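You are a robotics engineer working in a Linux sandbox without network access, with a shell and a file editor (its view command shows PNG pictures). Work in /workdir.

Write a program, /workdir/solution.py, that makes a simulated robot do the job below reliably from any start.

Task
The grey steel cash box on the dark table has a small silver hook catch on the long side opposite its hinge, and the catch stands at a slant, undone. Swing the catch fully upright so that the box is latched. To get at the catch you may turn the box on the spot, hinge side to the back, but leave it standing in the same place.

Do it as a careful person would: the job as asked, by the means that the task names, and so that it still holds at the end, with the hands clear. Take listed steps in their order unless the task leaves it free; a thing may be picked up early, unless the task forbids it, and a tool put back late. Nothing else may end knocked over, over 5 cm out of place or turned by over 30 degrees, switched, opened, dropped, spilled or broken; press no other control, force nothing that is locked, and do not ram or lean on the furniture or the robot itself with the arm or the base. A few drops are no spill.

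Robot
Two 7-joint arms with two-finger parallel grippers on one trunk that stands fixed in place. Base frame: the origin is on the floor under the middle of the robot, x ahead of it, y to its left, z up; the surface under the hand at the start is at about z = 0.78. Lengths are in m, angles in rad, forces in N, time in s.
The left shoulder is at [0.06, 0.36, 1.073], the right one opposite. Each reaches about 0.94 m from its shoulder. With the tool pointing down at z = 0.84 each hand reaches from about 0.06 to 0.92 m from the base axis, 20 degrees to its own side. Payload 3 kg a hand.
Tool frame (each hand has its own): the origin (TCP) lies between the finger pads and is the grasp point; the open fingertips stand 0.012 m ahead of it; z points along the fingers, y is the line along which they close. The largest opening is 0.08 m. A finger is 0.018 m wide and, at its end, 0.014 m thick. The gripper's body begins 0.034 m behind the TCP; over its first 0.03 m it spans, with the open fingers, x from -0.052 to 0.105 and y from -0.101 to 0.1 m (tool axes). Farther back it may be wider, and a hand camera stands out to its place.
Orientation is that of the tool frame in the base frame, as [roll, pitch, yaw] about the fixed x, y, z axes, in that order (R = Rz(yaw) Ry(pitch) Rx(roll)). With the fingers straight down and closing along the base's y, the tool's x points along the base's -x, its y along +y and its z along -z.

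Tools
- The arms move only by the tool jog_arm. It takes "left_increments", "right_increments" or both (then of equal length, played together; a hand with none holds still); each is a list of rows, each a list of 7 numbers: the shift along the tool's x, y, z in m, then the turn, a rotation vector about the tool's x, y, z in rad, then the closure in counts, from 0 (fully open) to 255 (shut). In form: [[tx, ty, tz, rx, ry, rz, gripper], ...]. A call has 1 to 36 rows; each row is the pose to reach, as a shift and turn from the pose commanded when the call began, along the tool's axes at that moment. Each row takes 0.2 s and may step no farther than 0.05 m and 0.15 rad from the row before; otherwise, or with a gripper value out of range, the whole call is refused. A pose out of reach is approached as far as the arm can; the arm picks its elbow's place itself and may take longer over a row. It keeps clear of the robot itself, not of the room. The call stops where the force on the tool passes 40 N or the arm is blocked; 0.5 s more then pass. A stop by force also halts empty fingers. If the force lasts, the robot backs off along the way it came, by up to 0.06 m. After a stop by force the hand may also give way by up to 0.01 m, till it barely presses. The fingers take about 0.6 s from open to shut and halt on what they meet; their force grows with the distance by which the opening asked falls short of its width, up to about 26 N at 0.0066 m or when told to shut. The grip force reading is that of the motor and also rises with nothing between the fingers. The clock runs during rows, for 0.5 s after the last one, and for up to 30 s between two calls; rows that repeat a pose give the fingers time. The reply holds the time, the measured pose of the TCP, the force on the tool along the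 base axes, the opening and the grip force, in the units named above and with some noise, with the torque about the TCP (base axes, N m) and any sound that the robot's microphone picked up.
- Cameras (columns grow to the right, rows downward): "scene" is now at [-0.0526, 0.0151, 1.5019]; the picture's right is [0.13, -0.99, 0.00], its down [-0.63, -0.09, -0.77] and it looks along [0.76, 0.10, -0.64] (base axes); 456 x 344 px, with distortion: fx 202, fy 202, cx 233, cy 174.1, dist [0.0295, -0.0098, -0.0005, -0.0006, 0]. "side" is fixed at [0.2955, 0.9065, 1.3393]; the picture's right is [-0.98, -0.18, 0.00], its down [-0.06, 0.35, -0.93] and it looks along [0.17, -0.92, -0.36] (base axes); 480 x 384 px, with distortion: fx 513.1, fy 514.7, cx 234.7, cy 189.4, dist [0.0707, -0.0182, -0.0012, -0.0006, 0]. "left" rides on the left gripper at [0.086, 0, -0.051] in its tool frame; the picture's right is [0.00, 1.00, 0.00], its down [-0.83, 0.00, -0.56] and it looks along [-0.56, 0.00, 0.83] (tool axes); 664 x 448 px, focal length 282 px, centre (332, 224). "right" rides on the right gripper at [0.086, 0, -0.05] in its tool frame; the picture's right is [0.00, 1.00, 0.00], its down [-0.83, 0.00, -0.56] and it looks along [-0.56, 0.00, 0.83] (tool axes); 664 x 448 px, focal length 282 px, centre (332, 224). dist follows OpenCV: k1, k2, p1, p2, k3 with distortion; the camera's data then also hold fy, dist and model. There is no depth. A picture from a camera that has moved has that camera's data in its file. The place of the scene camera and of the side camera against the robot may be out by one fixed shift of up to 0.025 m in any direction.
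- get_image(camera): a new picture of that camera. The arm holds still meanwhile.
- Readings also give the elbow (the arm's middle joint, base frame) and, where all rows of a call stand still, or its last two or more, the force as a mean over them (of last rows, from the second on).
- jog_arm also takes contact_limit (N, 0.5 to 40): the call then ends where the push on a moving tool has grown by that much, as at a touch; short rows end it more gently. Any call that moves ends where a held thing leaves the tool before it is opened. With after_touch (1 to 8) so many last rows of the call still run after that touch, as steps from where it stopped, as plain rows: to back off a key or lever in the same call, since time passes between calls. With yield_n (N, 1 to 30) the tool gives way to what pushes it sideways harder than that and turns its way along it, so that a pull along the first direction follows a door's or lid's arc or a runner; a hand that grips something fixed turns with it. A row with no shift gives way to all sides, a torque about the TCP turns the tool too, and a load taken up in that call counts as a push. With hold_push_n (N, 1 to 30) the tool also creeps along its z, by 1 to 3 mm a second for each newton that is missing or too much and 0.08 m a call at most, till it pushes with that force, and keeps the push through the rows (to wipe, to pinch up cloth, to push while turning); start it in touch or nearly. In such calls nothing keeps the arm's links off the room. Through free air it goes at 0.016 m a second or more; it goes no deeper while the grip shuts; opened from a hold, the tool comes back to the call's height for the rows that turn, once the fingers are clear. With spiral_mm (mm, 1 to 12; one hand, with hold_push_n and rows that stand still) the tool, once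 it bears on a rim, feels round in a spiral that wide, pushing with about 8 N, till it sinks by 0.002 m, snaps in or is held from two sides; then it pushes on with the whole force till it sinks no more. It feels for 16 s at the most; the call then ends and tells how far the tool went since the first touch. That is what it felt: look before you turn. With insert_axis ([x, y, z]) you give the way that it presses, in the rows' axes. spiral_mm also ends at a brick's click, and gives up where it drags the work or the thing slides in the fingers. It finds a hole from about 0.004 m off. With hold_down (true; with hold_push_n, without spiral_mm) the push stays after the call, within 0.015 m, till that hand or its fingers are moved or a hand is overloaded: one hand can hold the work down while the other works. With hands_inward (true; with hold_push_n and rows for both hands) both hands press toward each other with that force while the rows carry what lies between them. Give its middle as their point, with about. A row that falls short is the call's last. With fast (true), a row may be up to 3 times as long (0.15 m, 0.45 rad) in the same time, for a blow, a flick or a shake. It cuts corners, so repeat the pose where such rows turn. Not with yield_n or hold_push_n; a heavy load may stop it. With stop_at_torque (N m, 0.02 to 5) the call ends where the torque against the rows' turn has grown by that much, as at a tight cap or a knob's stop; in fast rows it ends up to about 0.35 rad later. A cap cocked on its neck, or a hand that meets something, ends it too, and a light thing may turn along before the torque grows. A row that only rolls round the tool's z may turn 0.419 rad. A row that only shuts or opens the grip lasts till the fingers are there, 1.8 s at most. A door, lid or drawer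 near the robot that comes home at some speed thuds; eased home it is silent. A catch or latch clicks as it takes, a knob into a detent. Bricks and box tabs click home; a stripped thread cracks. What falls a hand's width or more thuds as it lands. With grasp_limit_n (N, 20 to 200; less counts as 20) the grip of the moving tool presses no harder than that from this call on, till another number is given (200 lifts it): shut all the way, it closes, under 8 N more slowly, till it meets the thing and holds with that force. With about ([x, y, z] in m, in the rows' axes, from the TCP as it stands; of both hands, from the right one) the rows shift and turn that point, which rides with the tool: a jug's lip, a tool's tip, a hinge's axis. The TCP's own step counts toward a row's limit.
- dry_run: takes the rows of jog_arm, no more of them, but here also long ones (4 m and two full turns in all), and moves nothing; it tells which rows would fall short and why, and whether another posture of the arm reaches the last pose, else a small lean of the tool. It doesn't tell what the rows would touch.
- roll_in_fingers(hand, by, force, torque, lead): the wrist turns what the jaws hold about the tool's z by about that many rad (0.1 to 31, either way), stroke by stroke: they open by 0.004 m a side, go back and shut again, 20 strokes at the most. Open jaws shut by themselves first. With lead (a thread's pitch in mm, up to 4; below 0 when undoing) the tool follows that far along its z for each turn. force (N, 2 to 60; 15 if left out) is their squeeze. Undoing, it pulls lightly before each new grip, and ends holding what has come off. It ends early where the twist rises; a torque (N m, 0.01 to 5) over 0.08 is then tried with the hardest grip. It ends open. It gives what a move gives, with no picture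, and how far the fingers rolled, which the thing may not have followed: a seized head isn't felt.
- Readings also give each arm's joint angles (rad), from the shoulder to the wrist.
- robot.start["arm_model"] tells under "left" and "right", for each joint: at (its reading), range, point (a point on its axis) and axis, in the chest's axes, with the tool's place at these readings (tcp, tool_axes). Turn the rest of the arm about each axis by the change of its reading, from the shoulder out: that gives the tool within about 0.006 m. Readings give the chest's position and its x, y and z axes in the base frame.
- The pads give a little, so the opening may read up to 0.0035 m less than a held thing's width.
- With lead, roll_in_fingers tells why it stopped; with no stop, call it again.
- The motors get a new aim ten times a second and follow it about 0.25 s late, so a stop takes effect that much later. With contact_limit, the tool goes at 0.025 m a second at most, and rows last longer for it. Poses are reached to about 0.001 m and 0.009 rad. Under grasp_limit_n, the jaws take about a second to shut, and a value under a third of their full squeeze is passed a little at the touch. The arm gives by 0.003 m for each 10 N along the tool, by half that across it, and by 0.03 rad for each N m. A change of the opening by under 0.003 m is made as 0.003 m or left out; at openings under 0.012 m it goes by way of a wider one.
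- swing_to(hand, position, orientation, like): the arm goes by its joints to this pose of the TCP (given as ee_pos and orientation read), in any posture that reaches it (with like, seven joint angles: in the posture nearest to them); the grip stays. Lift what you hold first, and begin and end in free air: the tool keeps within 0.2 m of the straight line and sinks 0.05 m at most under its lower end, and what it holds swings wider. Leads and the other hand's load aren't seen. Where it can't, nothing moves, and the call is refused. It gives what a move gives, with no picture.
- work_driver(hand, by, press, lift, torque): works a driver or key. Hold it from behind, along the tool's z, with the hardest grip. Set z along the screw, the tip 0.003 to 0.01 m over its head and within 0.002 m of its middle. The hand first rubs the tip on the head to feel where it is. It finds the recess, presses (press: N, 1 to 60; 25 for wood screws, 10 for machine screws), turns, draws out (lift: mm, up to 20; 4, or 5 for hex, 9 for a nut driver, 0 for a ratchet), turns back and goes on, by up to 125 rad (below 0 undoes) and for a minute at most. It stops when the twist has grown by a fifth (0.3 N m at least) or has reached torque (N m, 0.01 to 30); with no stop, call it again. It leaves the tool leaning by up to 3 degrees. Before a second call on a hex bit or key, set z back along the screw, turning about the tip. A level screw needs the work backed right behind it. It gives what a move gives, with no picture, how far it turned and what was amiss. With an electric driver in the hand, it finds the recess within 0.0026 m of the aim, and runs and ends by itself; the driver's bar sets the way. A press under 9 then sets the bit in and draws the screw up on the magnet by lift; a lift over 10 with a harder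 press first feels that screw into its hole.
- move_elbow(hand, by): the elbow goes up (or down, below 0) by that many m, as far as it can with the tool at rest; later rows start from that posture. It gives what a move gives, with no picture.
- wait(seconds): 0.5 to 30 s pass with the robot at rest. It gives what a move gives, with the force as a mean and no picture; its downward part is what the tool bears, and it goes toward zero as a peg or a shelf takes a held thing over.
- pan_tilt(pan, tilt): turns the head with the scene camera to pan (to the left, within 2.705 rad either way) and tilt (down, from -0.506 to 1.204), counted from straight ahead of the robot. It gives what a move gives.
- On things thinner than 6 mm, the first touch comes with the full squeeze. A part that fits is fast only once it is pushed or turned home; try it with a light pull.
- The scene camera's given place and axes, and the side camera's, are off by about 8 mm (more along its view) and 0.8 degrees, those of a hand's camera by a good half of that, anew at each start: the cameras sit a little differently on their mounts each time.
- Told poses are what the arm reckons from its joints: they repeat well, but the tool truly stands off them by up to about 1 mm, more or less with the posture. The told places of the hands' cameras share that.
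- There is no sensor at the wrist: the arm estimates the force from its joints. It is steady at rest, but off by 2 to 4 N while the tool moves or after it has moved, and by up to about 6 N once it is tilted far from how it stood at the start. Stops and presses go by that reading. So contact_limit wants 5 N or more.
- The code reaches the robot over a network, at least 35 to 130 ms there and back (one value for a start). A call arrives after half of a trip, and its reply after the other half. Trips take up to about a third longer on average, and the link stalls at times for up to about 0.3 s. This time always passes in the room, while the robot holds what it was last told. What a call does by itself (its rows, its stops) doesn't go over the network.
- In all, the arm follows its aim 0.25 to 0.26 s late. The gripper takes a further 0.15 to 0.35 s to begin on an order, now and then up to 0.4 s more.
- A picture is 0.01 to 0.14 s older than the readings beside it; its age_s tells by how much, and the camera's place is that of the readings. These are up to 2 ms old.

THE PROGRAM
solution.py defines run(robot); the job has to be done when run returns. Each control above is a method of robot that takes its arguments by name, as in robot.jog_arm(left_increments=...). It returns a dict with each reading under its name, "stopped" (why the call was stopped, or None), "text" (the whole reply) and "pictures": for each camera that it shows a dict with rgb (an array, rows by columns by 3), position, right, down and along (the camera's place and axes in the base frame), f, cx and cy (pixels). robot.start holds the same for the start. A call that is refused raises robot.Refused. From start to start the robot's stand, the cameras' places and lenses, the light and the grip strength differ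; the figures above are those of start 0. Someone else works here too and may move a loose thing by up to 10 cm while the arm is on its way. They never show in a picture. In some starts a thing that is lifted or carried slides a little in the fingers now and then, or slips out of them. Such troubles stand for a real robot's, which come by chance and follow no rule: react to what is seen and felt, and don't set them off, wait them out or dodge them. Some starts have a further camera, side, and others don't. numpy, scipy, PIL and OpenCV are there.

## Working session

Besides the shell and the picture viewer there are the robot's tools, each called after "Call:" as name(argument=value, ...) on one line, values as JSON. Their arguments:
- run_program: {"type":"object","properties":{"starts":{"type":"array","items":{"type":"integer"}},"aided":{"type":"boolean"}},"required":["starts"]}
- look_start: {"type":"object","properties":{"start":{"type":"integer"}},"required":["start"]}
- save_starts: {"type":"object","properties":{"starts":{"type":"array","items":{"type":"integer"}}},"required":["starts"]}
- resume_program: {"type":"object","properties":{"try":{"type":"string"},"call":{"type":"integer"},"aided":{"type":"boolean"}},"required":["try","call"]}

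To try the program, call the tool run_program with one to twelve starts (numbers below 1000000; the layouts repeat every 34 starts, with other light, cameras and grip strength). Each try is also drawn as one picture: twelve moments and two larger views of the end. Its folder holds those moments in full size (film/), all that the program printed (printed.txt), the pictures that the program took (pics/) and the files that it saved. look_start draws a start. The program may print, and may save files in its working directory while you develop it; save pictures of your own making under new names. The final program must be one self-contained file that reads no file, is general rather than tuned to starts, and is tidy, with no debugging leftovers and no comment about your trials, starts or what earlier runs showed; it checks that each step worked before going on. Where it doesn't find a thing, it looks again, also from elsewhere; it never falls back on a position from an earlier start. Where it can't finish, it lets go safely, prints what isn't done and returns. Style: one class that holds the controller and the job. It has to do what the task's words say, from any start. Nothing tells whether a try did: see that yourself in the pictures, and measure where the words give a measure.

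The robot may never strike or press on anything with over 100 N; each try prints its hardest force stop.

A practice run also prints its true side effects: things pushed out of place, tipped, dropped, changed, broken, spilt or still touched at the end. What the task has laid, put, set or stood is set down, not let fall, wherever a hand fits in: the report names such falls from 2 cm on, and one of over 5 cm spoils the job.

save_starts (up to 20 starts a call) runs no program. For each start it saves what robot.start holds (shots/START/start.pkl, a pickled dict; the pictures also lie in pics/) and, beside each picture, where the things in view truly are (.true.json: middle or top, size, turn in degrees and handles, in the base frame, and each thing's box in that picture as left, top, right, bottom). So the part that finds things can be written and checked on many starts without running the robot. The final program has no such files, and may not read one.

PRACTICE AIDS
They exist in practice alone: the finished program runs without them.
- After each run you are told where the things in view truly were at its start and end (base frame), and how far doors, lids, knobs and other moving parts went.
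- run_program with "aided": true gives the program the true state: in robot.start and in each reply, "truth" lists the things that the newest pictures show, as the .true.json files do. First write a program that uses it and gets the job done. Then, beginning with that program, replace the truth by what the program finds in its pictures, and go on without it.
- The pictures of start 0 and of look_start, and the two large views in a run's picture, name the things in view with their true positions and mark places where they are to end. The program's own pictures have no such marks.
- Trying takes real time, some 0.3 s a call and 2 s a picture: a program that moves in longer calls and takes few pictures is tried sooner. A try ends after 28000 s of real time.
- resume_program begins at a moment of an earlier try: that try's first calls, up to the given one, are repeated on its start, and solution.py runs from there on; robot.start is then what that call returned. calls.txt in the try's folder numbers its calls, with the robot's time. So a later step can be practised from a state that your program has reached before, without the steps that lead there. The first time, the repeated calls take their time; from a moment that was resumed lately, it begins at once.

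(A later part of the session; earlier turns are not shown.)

Call:
run_program(starts=[14,15,16,17,18,19,20,21,22,23,24,25], aided=true)

```text
start 14: the program ran to its end; ended at 17 s after 10 calls; force stops 0; side effects: none; picture: runs/006_start14/film.png
truly, at the start (base frame, m): cash box catch middle [0.488, -0.012, 0.821], turned to 42.0 degrees (shut 0.0, open 80.0); cash box lid middle [0.6, -0.049, 0.861], turned to -0.0 degrees (shut 0.0, open 105.0); storage box left latch middle [0.769, -0.336, 0.926], turned to -0.0 degrees (shut 0.0, open 120.0); cash box middle [0.6, -0.05, 0.806], turned -150.0 degrees; puzzle cube top layer middle [0.653, -0.552, 0.828], turned to 0.0 degrees (shut 0.0, open 360.0); puzzle cube middle layer middle [0.653, -0.552, 0.808], turned to 0.0 degrees (shut 0.0, open 360.0); storage box middle [0.78, -0.481, 0.855], turned -86.0 degrees; puzzle cube middle [0.653, -0.552, 0.789], turned -69.0 degrees
truly, at the end (base frame, m): cash box catch middle [0.496, -0.007, 0.827], turned to 0.0 degrees (shut 0.0, open 80.0); cash box lid middle [0.6, -0.049, 0.861], turned to -0.0 degrees (shut 0.0, open 105.0); cash box middle [0.6, -0.05, 0.806], turned -150.0 degrees; storage box left latch middle [0.769, -0.336, 0.926], turned to -0.0 degrees (shut 0.0, open 120.0); puzzle cube top layer middle [0.653, -0.552, 0.828], turned to 0.0 degrees (shut 0.0, open 360.0); puzzle cube middle layer middle [0.653, -0.552, 0.808], turned to 0.0 degrees (shut 0.0, open 360.0); storage box middle [0.78, -0.481, 0.855], turned -86.0 degrees; puzzle cube middle [0.653, -0.552, 0.789], turned -69.0 degrees
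truly, parts that move: cash box catch turns from 0 (shut) to 80 (open) degrees: 42 at the start, -0 to 42 on the way, 0 at the end; cash box lid turns from 0 (shut) to 105 (open) degrees: -0 at the start, -0 to -0 on the way, -0 at the end; storage box left latch turns from 0 (shut) to 120 (open) degrees: -0 at the start, -0 to -0 on the way, -0 at the end; puzzle cube top layer turns from 0 (shut) to 360 (open) degrees: 0 at the start, 0 to 0 on the way, 0 at the end; puzzle cube middle layer turns from 0 (shut) to 360 (open) degrees: 0 at the start, 0 to 0 on the way, 0 at the end
PAR 0.002 0.006 0.35 0.0
in: th 42.0 box [0. 0.] e [0.2 0.1 0.5] F [ 2.2  2.3 -0.4] 
22: th 22.9 box [0. 0.] e [0.4 0.1 0.4] F [ 2.6  2.4 -1.6] 
0: th 1.1 box [0. 0.] e [ 0.3 -0.3  0.6] F [ 2.4  1.3 -1.7] 
over: th -0.0 box [0. 0.] e [ 1.5 -0.2  0.5] F [6.6 4.4 1. ] 
back: th 0.0 box [0. 0.] e [ 0.1 -0.3  0.3] F [-1.3  1.7 -3.8] 
out: th 0.0 box [0. 0.] e [ 0.4 -0.3  0.3] F [ 1.9  1.2 -1.5]

start 15: the program ran to its end; ended at 16 s after 10 calls; force stops 0; side effects: none; picture: runs/006_start15/film.png
truly, at the start (base frame, m): cash box catch middle [0.488, -0.062, 0.821], turned to 42.0 degrees (shut 0.0, open 80.0); cash box lid middle [0.599, -0.099, 0.861], turned to -0.0 degrees (shut 0.0, open 105.0); storage box left latch middle [0.769, -0.386, 0.926], turned to -0.0 degrees (shut 0.0, open 120.0); cash box middle [0.6, -0.1, 0.806], turned -150.0 degrees; puzzle cube top layer middle [0.653, -0.602, 0.828], turned to 0.0 degrees (shut 0.0, open 360.0); puzzle cube middle layer middle [0.653, -0.602, 0.808], turned to 0.0 degrees (shut 0.0, open 360.0); storage box middle [0.78, -0.531, 0.855], turned -86.0 degrees; puzzle cube middle [0.653, -0.602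, 0.789], turned -69.0 degrees; charging stand middle [0.85, 0.45, 0.826], turned -90.0 degrees
truly, at the end (base frame, m): cash box catch middle [0.496, -0.057, 0.827], turned to 0.0 degrees (shut 0.0, open 80.0); cash box lid middle [0.6, -0.099, 0.861], turned to -0.0 degrees (shut 0.0, open 105.0); cash box middle [0.601, -0.1, 0.806], turned -150.0 degrees; storage box left latch middle [0.769, -0.386, 0.926], turned to -0.0 degrees (shut 0.0, open 120.0); puzzle cube top layer middle [0.653, -0.602, 0.828], turned to 0.0 degrees (shut 0.0, open 360.0); puzzle cube middle layer middle [0.653, -0.602, 0.808], turned to 0.0 degrees (shut 0.0, open 360.0); storage box middle [0.78, -0.531, 0.855], turned -86.0 degrees; puzzle cube middle [0.653, -0.602, 0.789], turned -69.0 degrees
truly, parts that move: cash box catch turns from 0 (shut) to 80 (open) degrees: 42 at the start, -0 to 42 on the way, 0 at the end; cash box lid turns from 0 (shut) to 105 (open) degrees: -0 at the start, -0 to -0 on the way, -0 at the end; storage box left latch turns from 0 (shut) to 120 (open) degrees: -0 at the start, -0 to -0 on the way, -0 at the end; puzzle cube top layer turns from 0 (shut) to 360 (open) degrees: 0 at the start, 0 to 0 on the way, 0 at the end; puzzle cube middle layer turns from 0 (shut) to 360 (open) degrees: 0 at the start, 0 to 0 on the way, 0 at the end
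PAR 0.0 0.006 0.35 0.0
in: th 42.0 box [0. 0.] e [-0.   0.5 -0.2] F [0.2 0.9 0.1] 
22: th 22.5 box [0. 0.] e [ 0.3 -0.3 -0.1] F [-0.4  0.9 -0.2] 
0: th 0.4 box [0. 0.] e [-0.   0.5 -0.8] F [-1.3  2.4 -1.5] 
over: th -0.0 box [-1. -1.] e [ 1.4  0.2 -0.4] F [ 1.9  2.8 -1.5] 
back: th 0.0 box [-1. -1.] e [-0.1  0.2 -0.2] F [-2.4  2.4 -0.8] 
out: th 0.0 box [-1. -1.] e [ 0.2 -0.  -0.1] F [ 0.2  0.4 -1.9]

start 16: the program ran to its end; ended at 16 s after 10 calls; force stops 0; side effects: none; picture: runs/006_start16/film.png
truly, at the start (base frame, m): cash box catch middle [0.438, -0.012, 0.821], turned to 42.0 degrees (shut 0.0, open 80.0); storage box left latch middle [0.719, -0.336, 0.926], turned to -0.0 degrees (shut 0.0, open 120.0); cash box lid middle [0.55, -0.049, 0.861], turned to -0.0 degrees (shut 0.0, open 105.0); storage box middle [0.73, -0.481, 0.855], turned -86.0 degrees; cash box middle [0.55, -0.05, 0.806], turned -150.0 degrees; puzzle cube top layer middle [0.603, -0.552, 0.828], turned to 0.0 degrees (shut 0.0, open 360.0); puzzle cube middle layer middle [0.603, -0.552, 0.808], turned to 0.0 degrees (shut 0.0, open 360.0); puzzle cube middle [0.603, -0.552, 0.789], turned -69.0 degrees; storage box right latch middle [0.741, -0.629, 0.927], turned to 11.0 degrees (shut 0.0, open 120.0); hand fan rotor middle [0.616, -0.623, 0.795], turned to 0.0 degrees (shut 0.0, open 360.0)
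truly, at the end (base frame, m): cash box catch middle [0.447, -0.008, 0.827], turned to 0.0 degrees (shut 0.0, open 80.0); storage box left latch middle [0.719, -0.336, 0.926], turned to -0.0 degrees (shut 0.0, open 120.0); cash box lid middle [0.551, -0.05, 0.861], turned to -0.0 degrees (shut 0.0, open 105.0); cash box middle [0.551, -0.051, 0.806], turned -150.0 degrees; storage box middle [0.73, -0.481, 0.855], turned -86.0 degrees; puzzle cube top layer middle [0.603, -0.552, 0.828], turned to 0.0 degrees (shut 0.0, open 360.0); puzzle cube middle layer middle [0.603, -0.552, 0.808], turned to 0.0 degrees (shut 0.0, open 360.0); puzzle cube middle [0.603, -0.552, 0.789], turned -69.0 degrees; storage box right latch middle [0.741, -0.629, 0.927], turned to 11.0 degrees (shut 0.0, open 120.0); hand fan rotor middle [0.616, -0.623, 0.795], turned to 0.0 degrees (shut 0.0, open 360.0)
truly, parts that move: cash box catch turns from 0 (shut) to 80 (open) degrees: 42 at the start, -0 to 42 on the way, 0 at the end; storage box left latch turns from 0 (shut) to 120 (open) degrees: -0 at the start, -0 to -0 on the way, -0 at the end; cash box lid turns from 0 (shut) to 105 (open) degrees: -0 at the start, -0 to -0 on the way, -0 at the end; puzzle cube top layer turns from 0 (shut) to 360 (open) degrees: 0 at the start, 0 to 0 on the way, 0 at the end; puzzle cube middle layer turns from 0 (shut) to 360 (open) degrees: 0 at the start, 0 to 0 on the way, 0 at the end; storage box right latch turns from 0 (shut) to 120 (open) degrees: 11 at the start, 11 to 11 on the way, 11 at the end; hand fan rotor turns from 0 (shut) to 360 (open) degrees: 0 at the start, 0 to 0 on the way, 0 at the end
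PAR -0.0015 0.006 0.35 0.0
in: th 42.0 box [ 0. -1.] e [ 0.7  0.6 -0.1] F [-0.9  3.  -1. ] 
22: th 23.9 box [-0. -1.] e [0.9 0.2 0.2] F [3.3 0.7 1.1] 
0: th 1.7 box [-0. -1.] e [ 0.7  0.3 -0.1] F [ 0.8 -1.5 -1.3] 
over: th -0.0 box [-0. -1.] e [1.3 0.  0.3] F [ 3.6  1.  -2.3] 
back: th 0.0 box [-0. -1.] e [-0.  -0.   0.1] F [-0.6 -1.3 -0.8] 
out: th 0.0 box [-0. -1.] e [ 0.4 -0.   0.1] F [ 0.3 -1.3 -1. ]

start 17: the program ran to its end; ended at 17 s after 10 calls; force stops 0; side effects: none; picture: runs/006_start17/film.png
truly, at the start (base frame, m): cash box catch middle [0.488, -0.012, 0.821], turned to 42.0 degrees (shut 0.0, open 80.0); cash box lid middle [0.6, -0.049, 0.861], turned to -0.0 degrees (shut 0.0, open 105.0); cash box middle [0.6, -0.05, 0.806], turned -150.0 degrees; storage box left latch middle [0.769, -0.336, 0.926], turned to -0.0 degrees (shut 0.0, open 120.0); puzzle cube top layer middle [0.653, -0.552, 0.828], turned to 0.0 degrees (shut 0.0, open 360.0); puzzle cube middle layer middle [0.653, -0.552, 0.808], turned to 0.0 degrees (shut 0.0, open 360.0); storage box middle [0.78, -0.481, 0.855], turned -86.0 degrees; charging stand middle [0.85, 0.5, 0.826], turned -90.0 degrees; puzzle cube middle [0.653, -0.552, 0.789], turned -69.0 degrees
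truly, at the end (base frame, m): cash box catch middle [0.496, -0.007, 0.827], turned to 0.0 degrees (shut 0.0, open 80.0); cash box lid middle [0.6, -0.049, 0.861], turned to -0.0 degrees (shut 0.0, open 105.0); cash box middle [0.601, -0.05, 0.806], turned -150.0 degrees; storage box left latch middle [0.769, -0.336, 0.926], turned to -0.0 degrees (shut 0.0, open 120.0); puzzle cube top layer middle [0.653, -0.552, 0.828], turned to 0.0 degrees (shut 0.0, open 360.0); puzzle cube middle layer middle [0.653, -0.552, 0.808], turned to 0.0 degrees (shut 0.0, open 360.0); storage box middle [0.78, -0.481, 0.855], turned -86.0 degrees; puzzle cube middle [0.653, -0.552, 0.789], turned -69.0 degrees
truly, parts that move: cash box catch turns from 0 (shut) to 80 (open) degrees: 42 at the start, -0 to 42 on the way, 0 at the end; cash box lid turns from 0 (shut) to 105 (open) degrees: -0 at the start, -0 to -0 on the way, -0 at the end; storage box left latch turns from 0 (shut) to 120 (open) degrees: -0 at the start, -0 to -0 on the way, -0 at the end; puzzle cube top layer turns from 0 (shut) to 360 (open) degrees: 0 at the start, 0 to 0 on the way, 0 at the end; puzzle cube middle layer turns from 0 (shut) to 360 (open) degrees: 0 at the start, 0 to 0 on the way, 0 at the end
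PAR 0.0035 0.006 0.35 0.0
in: th 42.0 box [0. 0.] e [ 0.1 -0.3 -0.5] F [ 1.4  0.4 -0.7] 
22: th 22.5 box [0. 0.] e [-0.2  0.6 -0.2] F [ 2.4  0.4 -2.9] 
0: th -0.0 box [0. 0.] e [-0.1  0.6 -0.4] F [ 3.  -1.6 -0.3] 
over: th -0.0 box [-1. -1.] e [ 1.4  0.4 -0.1] F [ 5.1 -0.4  0.2] 
back: th 0.0 box [-1. -1.] e [-0.1  0.3 -0.3] F [-0.2 -1.  -1.2] 
out: th 0.0 box [-1. -1.] e [-0.2  0.1 -0.7] F [ 0.9 -0.6  0.6]

start 18: the program ran to its end; ended at 17 s after 10 calls; force stops 0; side effects: none; picture: runs/006_start18/film.png
truly, at the start (base frame, m): cash box catch middle [0.488, -0.062, 0.821], turned to 42.0 degrees (shut 0.0, open 80.0); cash box lid middle [0.599, -0.099, 0.861], turned to -0.0 degrees (shut 0.0, open 105.0); storage box left latch middle [0.769, -0.386, 0.926], turned to -0.0 degrees (shut 0.0, open 120.0); cash box middle [0.6, -0.1, 0.806], turned -150.0 degrees; puzzle cube top layer middle [0.653, -0.602, 0.828], turned to 0.0 degrees (shut 0.0, open 360.0); puzzle cube middle layer middle [0.653, -0.602, 0.808], turned to 0.0 degrees (shut 0.0, open 360.0); storage box middle [0.78, -0.531, 0.855], turned -86.0 degrees; puzzle cube middle [0.653, -0.602, 0.789], turned -69.0 degrees
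truly, at the end (base frame, m): cash box catch middle [0.496, -0.057, 0.827], turned to 0.0 degrees (shut 0.0, open 80.0); cash box lid middle [0.6, -0.099, 0.861], turned to -0.0 degrees (shut 0.0, open 105.0); cash box middle [0.6, -0.1, 0.806], turned -150.0 degrees; storage box left latch middle [0.769, -0.386, 0.926], turned to -0.0 degrees (shut 0.0, open 120.0); puzzle cube top layer middle [0.653, -0.602, 0.828], turned to 0.0 degrees (shut 0.0, open 360.0); puzzle cube middle layer middle [0.653, -0.602, 0.808], turned to 0.0 degrees (shut 0.0, open 360.0); storage box middle [0.78, -0.531, 0.855], turned -86.0 degrees; puzzle cube middle [0.653, -0.602, 0.789], turned -69.0 degrees
truly, parts that move: cash box catch turns from 0 (shut) to 80 (open) degrees: 42 at the start, -0 to 42 on the way, 0 at the end; cash box lid turns from 0 (shut) to 105 (open) degrees: -0 at the start, -0 to -0 on the way, -0 at the end; storage box left latch turns from 0 (shut) to 120 (open) degrees: -0 at the start, -0 to -0 on the way, -0 at the end; puzzle cube top layer turns from 0 (shut) to 360 (open) degrees: 0 at the start, 0 to 0 on the way, 0 at the end; puzzle cube middle layer turns from 0 (shut) to 360 (open) degrees: 0 at the start, 0 to 0 on the way, 0 at the end
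PAR 0.005 0.006 0.35 0.0
in: th 42.0 box [0. 0.] e [-0.2  0.2  0.6] F [-0.7  1.9  0.6] 
22: th 26.7 box [0. 0.] e [-0.3  0.4  0.2] F [0.9 2.  0.3] 
0: th 0.6 box [0. 0.] e [-0.1 -0.1  0. ] F [1.6 0.1 0.1] 
over: th -0.0 box [0. 0.] e [ 1.4 -0.1  0. ] F [4.2 0.5 0.2] 
back: th 0.0 box [0. 0.] e [-0.  -0.2  0. ] F [-0.6  0.   0.7] 
out: th 0.0 box [0. 0.] e [-0.5 -0.3  0.3] F [ 0.4 -1.1  0.6]

start 19: the program ran to its end; ended at 16 s after 10 calls; force stops 0; side effects: none; picture: runs/006_start19/film.png
truly, at the start (base frame, m): cash box catch middle [0.438, -0.012, 0.821], turned to 42.0 degrees (shut 0.0, open 80.0); storage box left latch middle [0.719, -0.336, 0.926], turned to -0.0 degrees (shut 0.0, open 120.0); cash box lid middle [0.55, -0.049, 0.861], turned to -0.0 degrees (shut 0.0, open 105.0); storage box middle [0.73, -0.481, 0.855], turned -86.0 degrees; cash box middle [0.55, -0.05, 0.806], turned -150.0 degrees; puzzle cube top layer middle [0.603, -0.552, 0.828], turned to 0.0 degrees (shut 0.0, open 360.0); puzzle cube middle layer middle [0.603, -0.552, 0.808], turned to 0.0 degrees (shut 0.0, open 360.0); puzzle cube middle [0.603, -0.552, 0.789], turned -69.0 degrees; storage box right latch middle [0.741, -0.629, 0.927], turned to 11.0 degrees (shut 0.0, open 120.0); hand fan rotor middle [0.616, -0.623, 0.795], turned to 0.0 degrees (shut 0.0, open 360.0); hand fan middle [0.614, -0.659, 0.802], turned -93.0 degrees; charging stand middle [0.8, 0.5, 0.826], turned -90.0 degrees
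truly, at the end (base frame, m): cash box catch middle [0.446, -0.007, 0.827], turned to 0.0 degrees (shut 0.0, open 80.0); storage box left latch middle [0.719, -0.336, 0.926], turned to -0.0 degrees (shut 0.0, open 120.0); cash box lid middle [0.55, -0.049, 0.861], turned to -0.0 degrees (shut 0.0, open 105.0); cash box middle [0.55, -0.05, 0.806], turned -150.0 degrees; storage box middle [0.73, -0.481, 0.855], turned -86.0 degrees; puzzle cube top layer middle [0.603, -0.552, 0.828], turned to 0.0 degrees (shut 0.0, open 360.0); puzzle cube middle layer middle [0.603, -0.552, 0.808], turned to 0.0 degrees (shut 0.0, open 360.0); puzzle cube middle [0.603, -0.552, 0.789], turned -69.0 degrees; storage box right latch middle [0.741, -0.629, 0.927], turned to 11.0 degrees (shut 0.0, open 120.0); hand fan rotor middle [0.616, -0.623, 0.795], turned to 0.0 degrees (shut 0.0, open 360.0); hand fan middle [0.614, -0.659, 0.802], turned -93.0 degrees
truly, parts that move: cash box catch turns from 0 (shut) to 80 (open) degrees: 42 at the start, -0 to 42 on the way, 0 at the end; storage box left latch turns from 0 (shut) to 120 (open) degrees: -0 at the start, -0 to -0 on the way, -0 at the end; cash box lid turns from 0 (shut) to 105 (open) degrees: -0 at the start, -0 to -0 on the way, -0 at the end; puzzle cube top layer turns from 0 (shut) to 360 (open) degrees: 0 at the start, 0 to 0 on the way, 0 at the end; puzzle cube middle layer turns from 0 (shut) to 360 (open) degrees: 0 at the start, 0 to 0 on the way, 0 at the end; storage box right latch turns from 0 (shut) to 120 (open) degrees: 11 at the start, 11 to 11 on the way, 11 at the end; hand fan rotor turns from 0 (shut) to 360 (open) degrees: 0 at the start, 0 to 0 on the way, 0 at the end
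PAR 0.002 0.003 0.35 0.0
in: th 42.0 box [0. 0.] e [ 0.1  0.5 -0.5] F [-1.8 -0.8  0.9] 
22: th 23.2 box [0. 0.] e [-0.3  0.6  0.5] F [ 2.5 -0.7 -0.1] 
0: th 1.7 box [0. 0.] e [ 0.   0.2 -0.6] F [-2.2  0.1  1.7] 
over: th -0.0 box [0. 0.] e [0.9 0.4 0.3] F [2.4 0.1 1.9] 
back: th 0.0 box [0. 0.] e [ 0.1  0.3 -0.5] F [-2.1 -0.3 -0.2] 
out: th 0.0 box [0. 0.] e [ 0.2  0.3 -0.1] F [-0.5 -0.3 -0.1]

start 20: the program ran to its end; ended at 16 s after 10 calls; force stops 0; side effects: none; picture: runs/006_start20/film.png
truly, at the start (base frame, m): cash box catch middle [0.488, -0.012, 0.821], turned to 42.0 degrees (shut 0.0, open 80.0); cash box lid middle [0.6, -0.049, 0.861], turned to -0.0 degrees (shut 0.0, open 105.0); cash box middle [0.6, -0.05, 0.806], turned -150.0 degrees; storage box left latch middle [0.769, -0.336, 0.926], turned to -0.0 degrees (shut 0.0, open 120.0); puzzle cube top layer middle [0.653, -0.552, 0.828], turned to 0.0 degrees (shut 0.0, open 360.0); puzzle cube middle layer middle [0.653, -0.552, 0.808], turned to 0.0 degrees (shut 0.0, open 360.0); storage box middle [0.78, -0.481, 0.855], turned -86.0 degrees; puzzle cube middle [0.653, -0.552, 0.789], turned -69.0 degrees
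truly, at the end (base frame, m): cash box catch middle [0.497, -0.006, 0.827], turned to 0.0 degrees (shut 0.0, open 80.0); cash box lid middle [0.601, -0.049, 0.861], turned to -0.0 degrees (shut 0.0, open 105.0); cash box middle [0.601, -0.049, 0.806], turned -150.0 degrees; storage box left latch middle [0.769, -0.336, 0.926], turned to -0.0 degrees (shut 0.0, open 120.0); puzzle cube top layer middle [0.653, -0.552, 0.828], turned to 0.0 degrees (shut 0.0, open 360.0); puzzle cube middle layer middle [0.653, -0.552, 0.808], turned to 0.0 degrees (shut 0.0, open 360.0); storage box middle [0.78, -0.481, 0.855], turned -86.0 degrees; puzzle cube middle [0.653, -0.552, 0.789], turned -69.0 degrees
truly, parts that move: cash box catch turns from 0 (shut) to 80 (open) degrees: 42 at the start, -0 to 42 on the way, 0 at the end; cash box lid turns from 0 (shut) to 105 (open) degrees: -0 at the start, -0 to -0 on the way, -0 at the end; storage box left latch turns from 0 (shut) to 120 (open) degrees: -0 at the start, -0 to -0 on the way, -0 at the end; puzzle cube top layer turns from 0 (shut) to 360 (open) degrees: 0 at the start, 0 to 0 on the way, 0 at the end; puzzle cube middle layer turns from 0 (shut) to 360 (open) degrees: 0 at the start, 0 to 0 on the way, 0 at the end
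PAR 0.002 0.0015 0.35 0.0
in: th 42.0 box [0. 0.] e [-0.1  0.2 -0.4] F [-2.5 -0.6  1.8] 
22: th 20.0 box [0. 0.] e [-0.2  0.7 -0.1] F [ 0.7 -1.  -1.1] 
0: th -0.0 box [0. 0.] e [ 0.2 -0.   0.1] F [ 0.7 -3.3 -0.7] 
over: th -0.0 box [-1.  0.] e [0.8 0.4 0.2] F [ 3.6 -1.3 -0.9] 
back: th 0.0 box [-1.  0.] e [-0.4  0.5  0.2] F [-2.  -0.2  0.7] 
out: th 0.0 box [-1.  0.] e [ 0.1 -0.1  0. ] F [-1.2 -3.   0.8]

start 21: the program ran to its end; ended at 17 s after 10 calls; force stops 0; side effects: none; picture: runs/006_start21/film.png
truly, at the start (base frame, m): cash box catch middle [0.488, -0.062, 0.821], turned to 42.0 degrees (shut 0.0, open 80.0); cash box lid middle [0.599, -0.099, 0.861], turned to -0.0 degrees (shut 0.0, open 105.0); storage box left latch middle [0.769, -0.386, 0.926], turned to -0.0 degrees (shut 0.0, open 120.0); cash box middle [0.6, -0.1, 0.806], turned -150.0 degrees; storage box middle [0.78, -0.531, 0.855], turned -86.0 degrees; puzzle cube top layer middle [0.653, -0.602, 0.828], turned to 0.0 degrees (shut 0.0, open 360.0); puzzle cube middle layer middle [0.653, -0.602, 0.808], turned to 0.0 degrees (shut 0.0, open 360.0); puzzle cube middle [0.653, -0.602, 0.789], turned -69.0 degrees; hand fan rotor middle [0.666, -0.673, 0.795], turned to 0.0 degrees (shut 0.0, open 360.0)
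truly, at the end (base frame, m): cash box catch middle [0.496, -0.056, 0.827], turned to 0.0 degrees (shut 0.0, open 80.0); cash box lid middle [0.6, -0.099, 0.861], turned to -0.0 degrees (shut 0.0, open 105.0); storage box left latch middle [0.769, -0.386, 0.926], turned to -0.0 degrees (shut 0.0, open 120.0); cash box middle [0.601, -0.1, 0.806], turned -150.0 degrees; storage box middle [0.78, -0.531, 0.855], turned -86.0 degrees; puzzle cube top layer middle [0.653, -0.602, 0.828], turned to 0.0 degrees (shut 0.0, open 360.0); puzzle cube middle layer middle [0.653, -0.602, 0.808], turned to 0.0 degrees (shut 0.0, open 360.0); puzzle cube middle [0.653, -0.602, 0.789], turned -69.0 degrees; hand fan rotor middle [0.666, -0.673, 0.795], turned to 0.0 degrees (shut 0.0, open 360.0)
truly, parts that move: cash box catch turns from 0 (shut) to 80 (open) degrees: 42 at the start, -0 to 42 on the way, 0 at the end; cash box lid turns from 0 (shut) to 105 (open) degrees: -0 at the start, -0 to -0 on the way, -0 at the end; storage box left latch turns from 0 (shut) to 120 (open) degrees: -0 at the start, -0 to -0 on the way, -0 at the end; puzzle cube top layer turns from 0 (shut) to 360 (open) degrees: 0 at the start, 0 to 0 on the way, 0 at the end; puzzle cube middle layer turns from 0 (shut) to 360 (open) degrees: 0 at the start, 0 to 0 on the way, 0 at the end; hand fan rotor turns from 0 (shut) to 360 (open) degrees: 0 at the start, 0 to 0 on the way, 0 at the end
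PAR 0.002 0.009 0.35 0.0
in: th 42.0 box [0. 0.] e [-0.  -0.1  0.5] F [ 2.  -0.5 -0.4] 
22: th 21.7 box [0. 0.] e [0.4 0.1 0.2] F [ 2.1 -1.3  0.2] 
0: th 0.5 box [0. 0.] e [ 0.4 -0.  -0.1] F [ 0.6 -0.   0.7] 
over: th -0.0 box [-1. -1.] e [ 1.1 -0.   0.2] F [ 2.2  1.7 -1.5] 
back: th 0.0 box [-1. -1.] e [-0.9 -0.3  0.3] F [ 1.   0.  -0.4] 
out: th 0.0 box [-1. -1.] e [-0.5 -0.1 -0.3] F [ 0.9  0.2 -0.7]

start 22: the program ran to its end; ended at 16 s after 10 calls; force stops 0; side effects: none; picture: runs/006_start22/film.png
truly, at the start (base frame, m): cash box catch middle [0.438, -0.012, 0.821], turned to 42.0 degrees (shut 0.0, open 80.0); storage box left latch middle [0.719, -0.336, 0.926], turned to -0.0 degrees (shut 0.0, open 120.0); cash box lid middle [0.55, -0.049, 0.861], turned to -0.0 degrees (shut 0.0, open 105.0); storage box middle [0.73, -0.481, 0.855], turned -86.0 degrees; puzzle cube top layer middle [0.603, -0.552, 0.828], turned to 0.0 degrees (shut 0.0, open 360.0); cash box middle [0.55, -0.05, 0.806], turned -150.0 degrees; puzzle cube middle layer middle [0.603, -0.552, 0.808], turned to 0.0 degrees (shut 0.0, open 360.0); puzzle cube middle [0.603, -0.552, 0.789], turned -69.0 degrees; storage box right latch middle [0.741, -0.629, 0.927], turned to 11.0 degrees (shut 0.0, open 120.0); hand fan rotor middle [0.617, -0.622, 0.795], turned to 0.0 degrees (shut 0.0, open 360.0); hand fan middle [0.615, -0.659, 0.802], turned -93.0 degrees
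truly, at the end (base frame, m): cash box catch middle [0.446, -0.007, 0.827], turned to 0.0 degrees (shut 0.0, open 80.0); storage box left latch middle [0.719, -0.336, 0.926], turned to -0.0 degrees (shut 0.0, open 120.0); cash box lid middle [0.55, -0.049, 0.861], turned to -0.0 degrees (shut 0.0, open 105.0); cash box middle [0.55, -0.05, 0.806], turned -150.0 degrees; storage box middle [0.73, -0.481, 0.855], turned -86.0 degrees; puzzle cube top layer middle [0.603, -0.552, 0.828], turned to 0.0 degrees (shut 0.0, open 360.0); puzzle cube middle layer middle [0.603, -0.552, 0.808], turned to 0.0 degrees (shut 0.0, open 360.0); puzzle cube middle [0.603, -0.552, 0.789], turned -69.0 degrees; storage box right latch middle [0.741, -0.629, 0.927], turned to 11.0 degrees (shut 0.0, open 120.0); hand fan rotor middle [0.617, -0.622, 0.795], turned to 0.0 degrees (shut 0.0, open 360.0); hand fan middle [0.615, -0.659, 0.802], turned -93.0 degrees
truly, parts that move: cash box catch turns from 0 (shut) to 80 (open) degrees: 42 at the start, -0 to 42 on the way, 0 at the end; storage box left latch turns from 0 (shut) to 120 (open) degrees: -0 at the start, -0 to -0 on the way, -0 at the end; cash box lid turns from 0 (shut) to 105 (open) degrees: -0 at the start, -0 to -0 on the way, -0 at the end; puzzle cube top layer turns from 0 (shut) to 360 (open) degrees: 0 at the start, 0 to 0 on the way, 0 at the end; puzzle cube middle layer turns from 0 (shut) to 360 (open) degrees: 0 at the start, 0 to 0 on the way, 0 at the end; storage box right latch turns from 0 (shut) to 120 (open) degrees: 11 at the start, 11 to 11 on the way, 11 at the end; hand fan rotor turns from 0 (shut) to 360 (open) degrees: 0 at the start, 0 to 0 on the way, 0 at the end
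PAR 0.002 0.012 0.35 0.0
in: th 42.0 box [0. 0.] e [ 0.1 -0.1  0.3] F [ 1.6 -0.5  1.1] 
22: th 23.9 box [0. 0.] e [-0.1 -0.2  0.4] F [1.2 1.6 0.8] 
0: th 0.8 box [0. 0.] e [ 0.1 -0.1  0. ] F [ 0.9 -0.   0.8] 
over: th -0.0 box [0. 0.] e [ 1.6 -0.2  0. ] F [ 3.5 -0.6  1. ] 
back: th 0.0 box [0. 0.] e [ 0.2 -0.3  0.4] F [-0.2 -0.3  1.2] 
out: th 0.0 box [0. 0.] e [ 0.2 -1.   0.1] F [-0.2 -0.2  0.8]

start 23: the program ran to its end; ended at 16 s after 10 calls; force stops 0; side effects: none; picture: runs/006_start23/film.png
truly, at the start (base frame, m): cash box catch middle [0.488, -0.012, 0.821], turned to 42.0 degrees (shut 0.0, open 80.0); storage box left latch middle [0.769, -0.336, 0.926], turned to -0.0 degrees (shut 0.0, open 120.0); cash box lid middle [0.6, -0.049, 0.861], turned to -0.0 degrees (shut 0.0, open 105.0); cash box middle [0.6, -0.05, 0.806], turned -150.0 degrees; storage box middle [0.78, -0.481, 0.855], turned -86.0 degrees; puzzle cube top layer middle [0.653, -0.552, 0.828], turned to 0.0 degrees (shut 0.0, open 360.0); puzzle cube middle layer middle [0.653, -0.552, 0.808], turned to 0.0 degrees (shut 0.0, open 360.0); puzzle cube middle [0.653, -0.552, 0.789], turned -69.0 degrees; storage box right latch middle [0.791, -0.629, 0.927], turned to 11.0 degrees (shut 0.0, open 120.0); hand fan rotor middle [0.666, -0.623, 0.795], turned to 0.0 degrees (shut 0.0, open 360.0)
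truly, at the end (base frame, m): cash box catch middle [0.497, -0.006, 0.827], turned to 0.0 degrees (shut 0.0, open 80.0); cash box lid middle [0.601, -0.049, 0.861], turned to -0.0 degrees (shut 0.0, open 105.0); storage box left latch middle [0.769, -0.336, 0.926], turned to -0.0 degrees (shut 0.0, open 120.0); cash box middle [0.602, -0.05, 0.806], turned -150.0 degrees; storage box middle [0.78, -0.481, 0.855], turned -86.0 degrees; puzzle cube top layer middle [0.653, -0.552, 0.828], turned to 0.0 degrees (shut 0.0, open 360.0); puzzle cube middle layer middle [0.653, -0.552, 0.808], turned to 0.0 degrees (shut 0.0, open 360.0); puzzle cube middle [0.653, -0.552, 0.789], turned -69.0 degrees; storage box right latch middle [0.791, -0.629, 0.927], turned to 11.0 degrees (shut 0.0, open 120.0); hand fan rotor middle [0.666, -0.623, 0.795], turned to 0.0 degrees (shut 0.0, open 360.0)
truly, parts that move: cash box catch turns from 0 (shut) to 80 (open) degrees: 42 at the start, -0 to 42 on the way, 0 at the end; storage box left latch turns from 0 (shut) to 120 (open) degrees: -0 at the start, -0 to -0 on the way, -0 at the end; cash box lid turns from 0 (shut) to 105 (open) degrees: -0 at the start, -0 to -0 on the way, -0 at the end; puzzle cube top layer turns from 0 (shut) to 360 (open) degrees: 0 at the start, 0 to 0 on the way, 0 at the end; puzzle cube middle layer turns from 0 (shut) to 360 (open) degrees: 0 at the start, 0 to 0 on the way, 0 at the end; storage box right latch turns from 0 (shut) to 120 (open) degrees: 11 at the start, 11 to 11 on the way, 11 at the end; hand fan rotor turns from 0 (shut) to 360 (open) degrees: 0 at the start, 0 to 0 on the way, 0 at the end
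PAR 0.002 0.006 0.35 -0.002
in: th 42.0 box [0. 0.] e [-0.4 -0.3  0.4] F [3.  0.8 1.3] 
22: th 17.6 box [0. 0.] e [-0.8 -0.1  0.1] F [ 1.2 -0.7  1.5] 
0: th -0.0 box [0. 0.] e [0.5 0.  0. ] F [5.3 0.9 3.5] 
over: th -0.0 box [-2. -1.] e [ 1.1 -0.4  0.5] F [3.4 0.7 2.9] 
back: th 0.0 box [-2. -1.] e [-0.3  0.5  0.7] F [ 2.8 -0.1  1. ] 
out: th 0.0 box [-2. -1.] e [-0.   0.1  0.5] F [ 1.1 -2.4  1.6]

start 24: the program ran to its end; ended at 16 s after 10 calls; force stops 0; side effects: none; picture: runs/006_start24/film.png
truly, at the start (base frame, m): cash box catch middle [0.488, -0.062, 0.821], turned to 42.0 degrees (shut 0.0, open 80.0); cash box lid middle [0.599, -0.099, 0.861], turned to -0.0 degrees (shut 0.0, open 105.0); storage box left latch middle [0.769, -0.386, 0.926], turned to -0.0 degrees (shut 0.0, open 120.0); cash box middle [0.6, -0.1, 0.806], turned -150.0 degrees; puzzle cube top layer middle [0.653, -0.602, 0.828], turned to 0.0 degrees (shut 0.0, open 360.0); charging stand middle [0.85, 0.45, 0.826], turned -90.0 degrees; puzzle cube middle layer middle [0.653, -0.602, 0.808], turned to 0.0 degrees (shut 0.0, open 360.0); storage box middle [0.78, -0.531, 0.855], turned -86.0 degrees; puzzle cube middle [0.653, -0.602, 0.789], turned -69.0 degrees
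truly, at the end (base frame, m): cash box catch middle [0.496, -0.057, 0.827], turned to 0.0 degrees (shut 0.0, open 80.0); cash box lid middle [0.6, -0.099, 0.861], turned to -0.0 degrees (shut 0.0, open 105.0); cash box middle [0.6, -0.1, 0.806], turned -150.0 degrees; storage box left latch middle [0.769, -0.386, 0.926], turned to -0.0 degrees (shut 0.0, open 120.0); puzzle cube top layer middle [0.653, -0.602, 0.828], turned to 0.0 degrees (shut 0.0, open 360.0); puzzle cube middle layer middle [0.653, -0.602, 0.808], turned to 0.0 degrees (shut 0.0, open 360.0); storage box middle [0.78, -0.531, 0.855], turned -86.0 degrees; puzzle cube middle [0.653, -0.602, 0.789], turned -69.0 degrees
truly, parts that move: cash box catch turns from 0 (shut) to 80 (open) degrees: 42 at the start, -0 to 42 on the way, 0 at the end; cash box lid turns from 0 (shut) to 105 (open) degrees: -0 at the start, -0 to -0 on the way, -0 at the end; storage box left latch turns from 0 (shut) to 120 (open) degrees: -0 at the start, -0 to -0 on the way, -0 at the end; puzzle cube top layer turns from 0 (shut) to 360 (open) degrees: 0 at the start, 0 to 0 on the way, 0 at the end; puzzle cube middle layer turns from 0 (shut) to 360 (open) degrees: 0 at the start, 0 to 0 on the way, 0 at the end
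PAR 0.002 0.006 0.35 0.002
in: th 42.0 box [0. 0.] e [-0.1  0.6 -0.4] F [ 0.5 -2.3  0.1] 
22: th 25.3 box [0. 0.] e [-0.1  0.1 -0.3] F [ 0.4 -1.7 -1.1] 
0: th 2.1 box [0. 0.] e [-0.2 -0.5 -0.5] F [ 1.6 -0.9  0.3] 
over: th -0.0 box [0. 0.] e [0.4 0.2 0.3] F [ 2.8 -0.   0.4] 
back: th 0.0 box [0. 0.] e [-0.  -0.4  0.5] F [-0.4  0.8 -0.6] 
out: th 0.0 box [0. 0.] e [-0.7 -0.2  0.3] F [ 0.6 -2.5 -2.2]

start 25: the program ran to its end; ended at 16 s after 10 calls; force stops 0; side effects: none; picture: runs/006_start25/film.png
truly, at the start (base frame, m): cash box catch middle [0.438, -0.012, 0.821], turned to 42.0 degrees (shut 0.0, open 80.0); storage box left latch middle [0.719, -0.336, 0.926], turned to -0.0 degrees (shut 0.0, open 120.0); storage box middle [0.73, -0.481, 0.855], turned -86.0 degrees; puzzle cube top layer middle [0.603, -0.552, 0.828], turned to 0.0 degrees (shut 0.0, open 360.0); cash box lid middle [0.55, -0.049, 0.861], turned to -0.0 degrees (shut 0.0, open 105.0); puzzle cube middle layer middle [0.603, -0.552, 0.808], turned to 0.0 degrees (shut 0.0, open 360.0); puzzle cube middle [0.603, -0.552, 0.789], turned -69.0 degrees; cash box middle [0.55, -0.05, 0.806], turned -150.0 degrees; storage box right latch middle [0.741, -0.629, 0.927], turned to 11.0 degrees (shut 0.0, open 120.0); hand fan rotor middle [0.616, -0.623, 0.795], turned to 0.0 degrees (shut 0.0, open 360.0); hand fan middle [0.614, -0.659, 0.802], turned -93.0 degrees
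truly, at the end (base frame, m): cash box catch middle [0.446, -0.007, 0.827], turned to 0.0 degrees (shut 0.0, open 80.0); storage box left latch middle [0.719, -0.336, 0.926], turned to -0.0 degrees (shut 0.0, open 120.0); cash box lid middle [0.55, -0.049, 0.861], turned to -0.0 degrees (shut 0.0, open 105.0); cash box middle [0.55, -0.05, 0.806], turned -150.0 degrees; storage box middle [0.73, -0.481, 0.855], turned -86.0 degrees; puzzle cube top layer middle [0.603, -0.552, 0.828], turned to 0.0 degrees (shut 0.0, open 360.0); puzzle cube middle layer middle [0.603, -0.552, 0.808], turned to 0.0 degrees (shut 0.0, open 360.0); puzzle cube middle [0.603, -0.552, 0.789], turned -69.0 degrees; storage box right latch middle [0.741, -0.629, 0.927], turned to 11.0 degrees (shut 0.0, open 120.0); hand fan rotor middle [0.616, -0.623, 0.795], turned to 0.0 degrees (shut 0.0, open 360.0); hand fan middle [0.614, -0.659, 0.802], turned -93.0 degrees
truly, parts that move: cash box catch turns from 0 (shut) to 80 (open) degrees: 42 at the start, -0 to 42 on the way, 0 at the end; storage box left latch turns from 0 (shut) to 120 (open) degrees: -0 at the start, -0 to -0 on the way, -0 at the end; puzzle cube top layer turns from 0 (shut) to 360 (open) degrees: 0 at the start, 0 to 0 on the way, 0 at the end; cash box lid turns from 0 (shut) to 105 (open) degrees: -0 at the start, -0 to -0 on the way, -0 at the end; puzzle cube middle layer turns from 0 (shut) to 360 (open) degrees: 0 at the start, 0 to 0 on the way, 0 at the end; storage box right latch turns from 0 (shut) to 120 (open) degrees: 11 at the start, 11 to 11 on the way, 11 at the end; hand fan rotor turns from 0 (shut) to 360 (open) degrees: 0 at the start, 0 to 0 on the way, 0 at the end
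PAR 0.002 0.006 0.5 0.0
in: th 42.0 box [0. 0.] e [ 0.3  0.5 -0.3] F [2.1 2.5 1.9] 
22: th 23.5 box [0. 0.] e [0.3 0.7 0.1] F [2.7 1.3 2.5] 
0: th 1.1 box [0. 0.] e [ 0.1  0.4 -0.2] F [2.2 0.6 2. ] 
over: th -0.0 box [0. 0.] e [ 1.6  0.3 -0.1] F [5.7 0.4 1.1] 
back: th 0.0 box [0. 0.] e [ 0.2  0.5 -0.3] F [2.4 1.7 1.9] 
out: th 0.0 box [0. 0.] e [0.4 0.5 0.3] F [1.8 1.  1.1]
```

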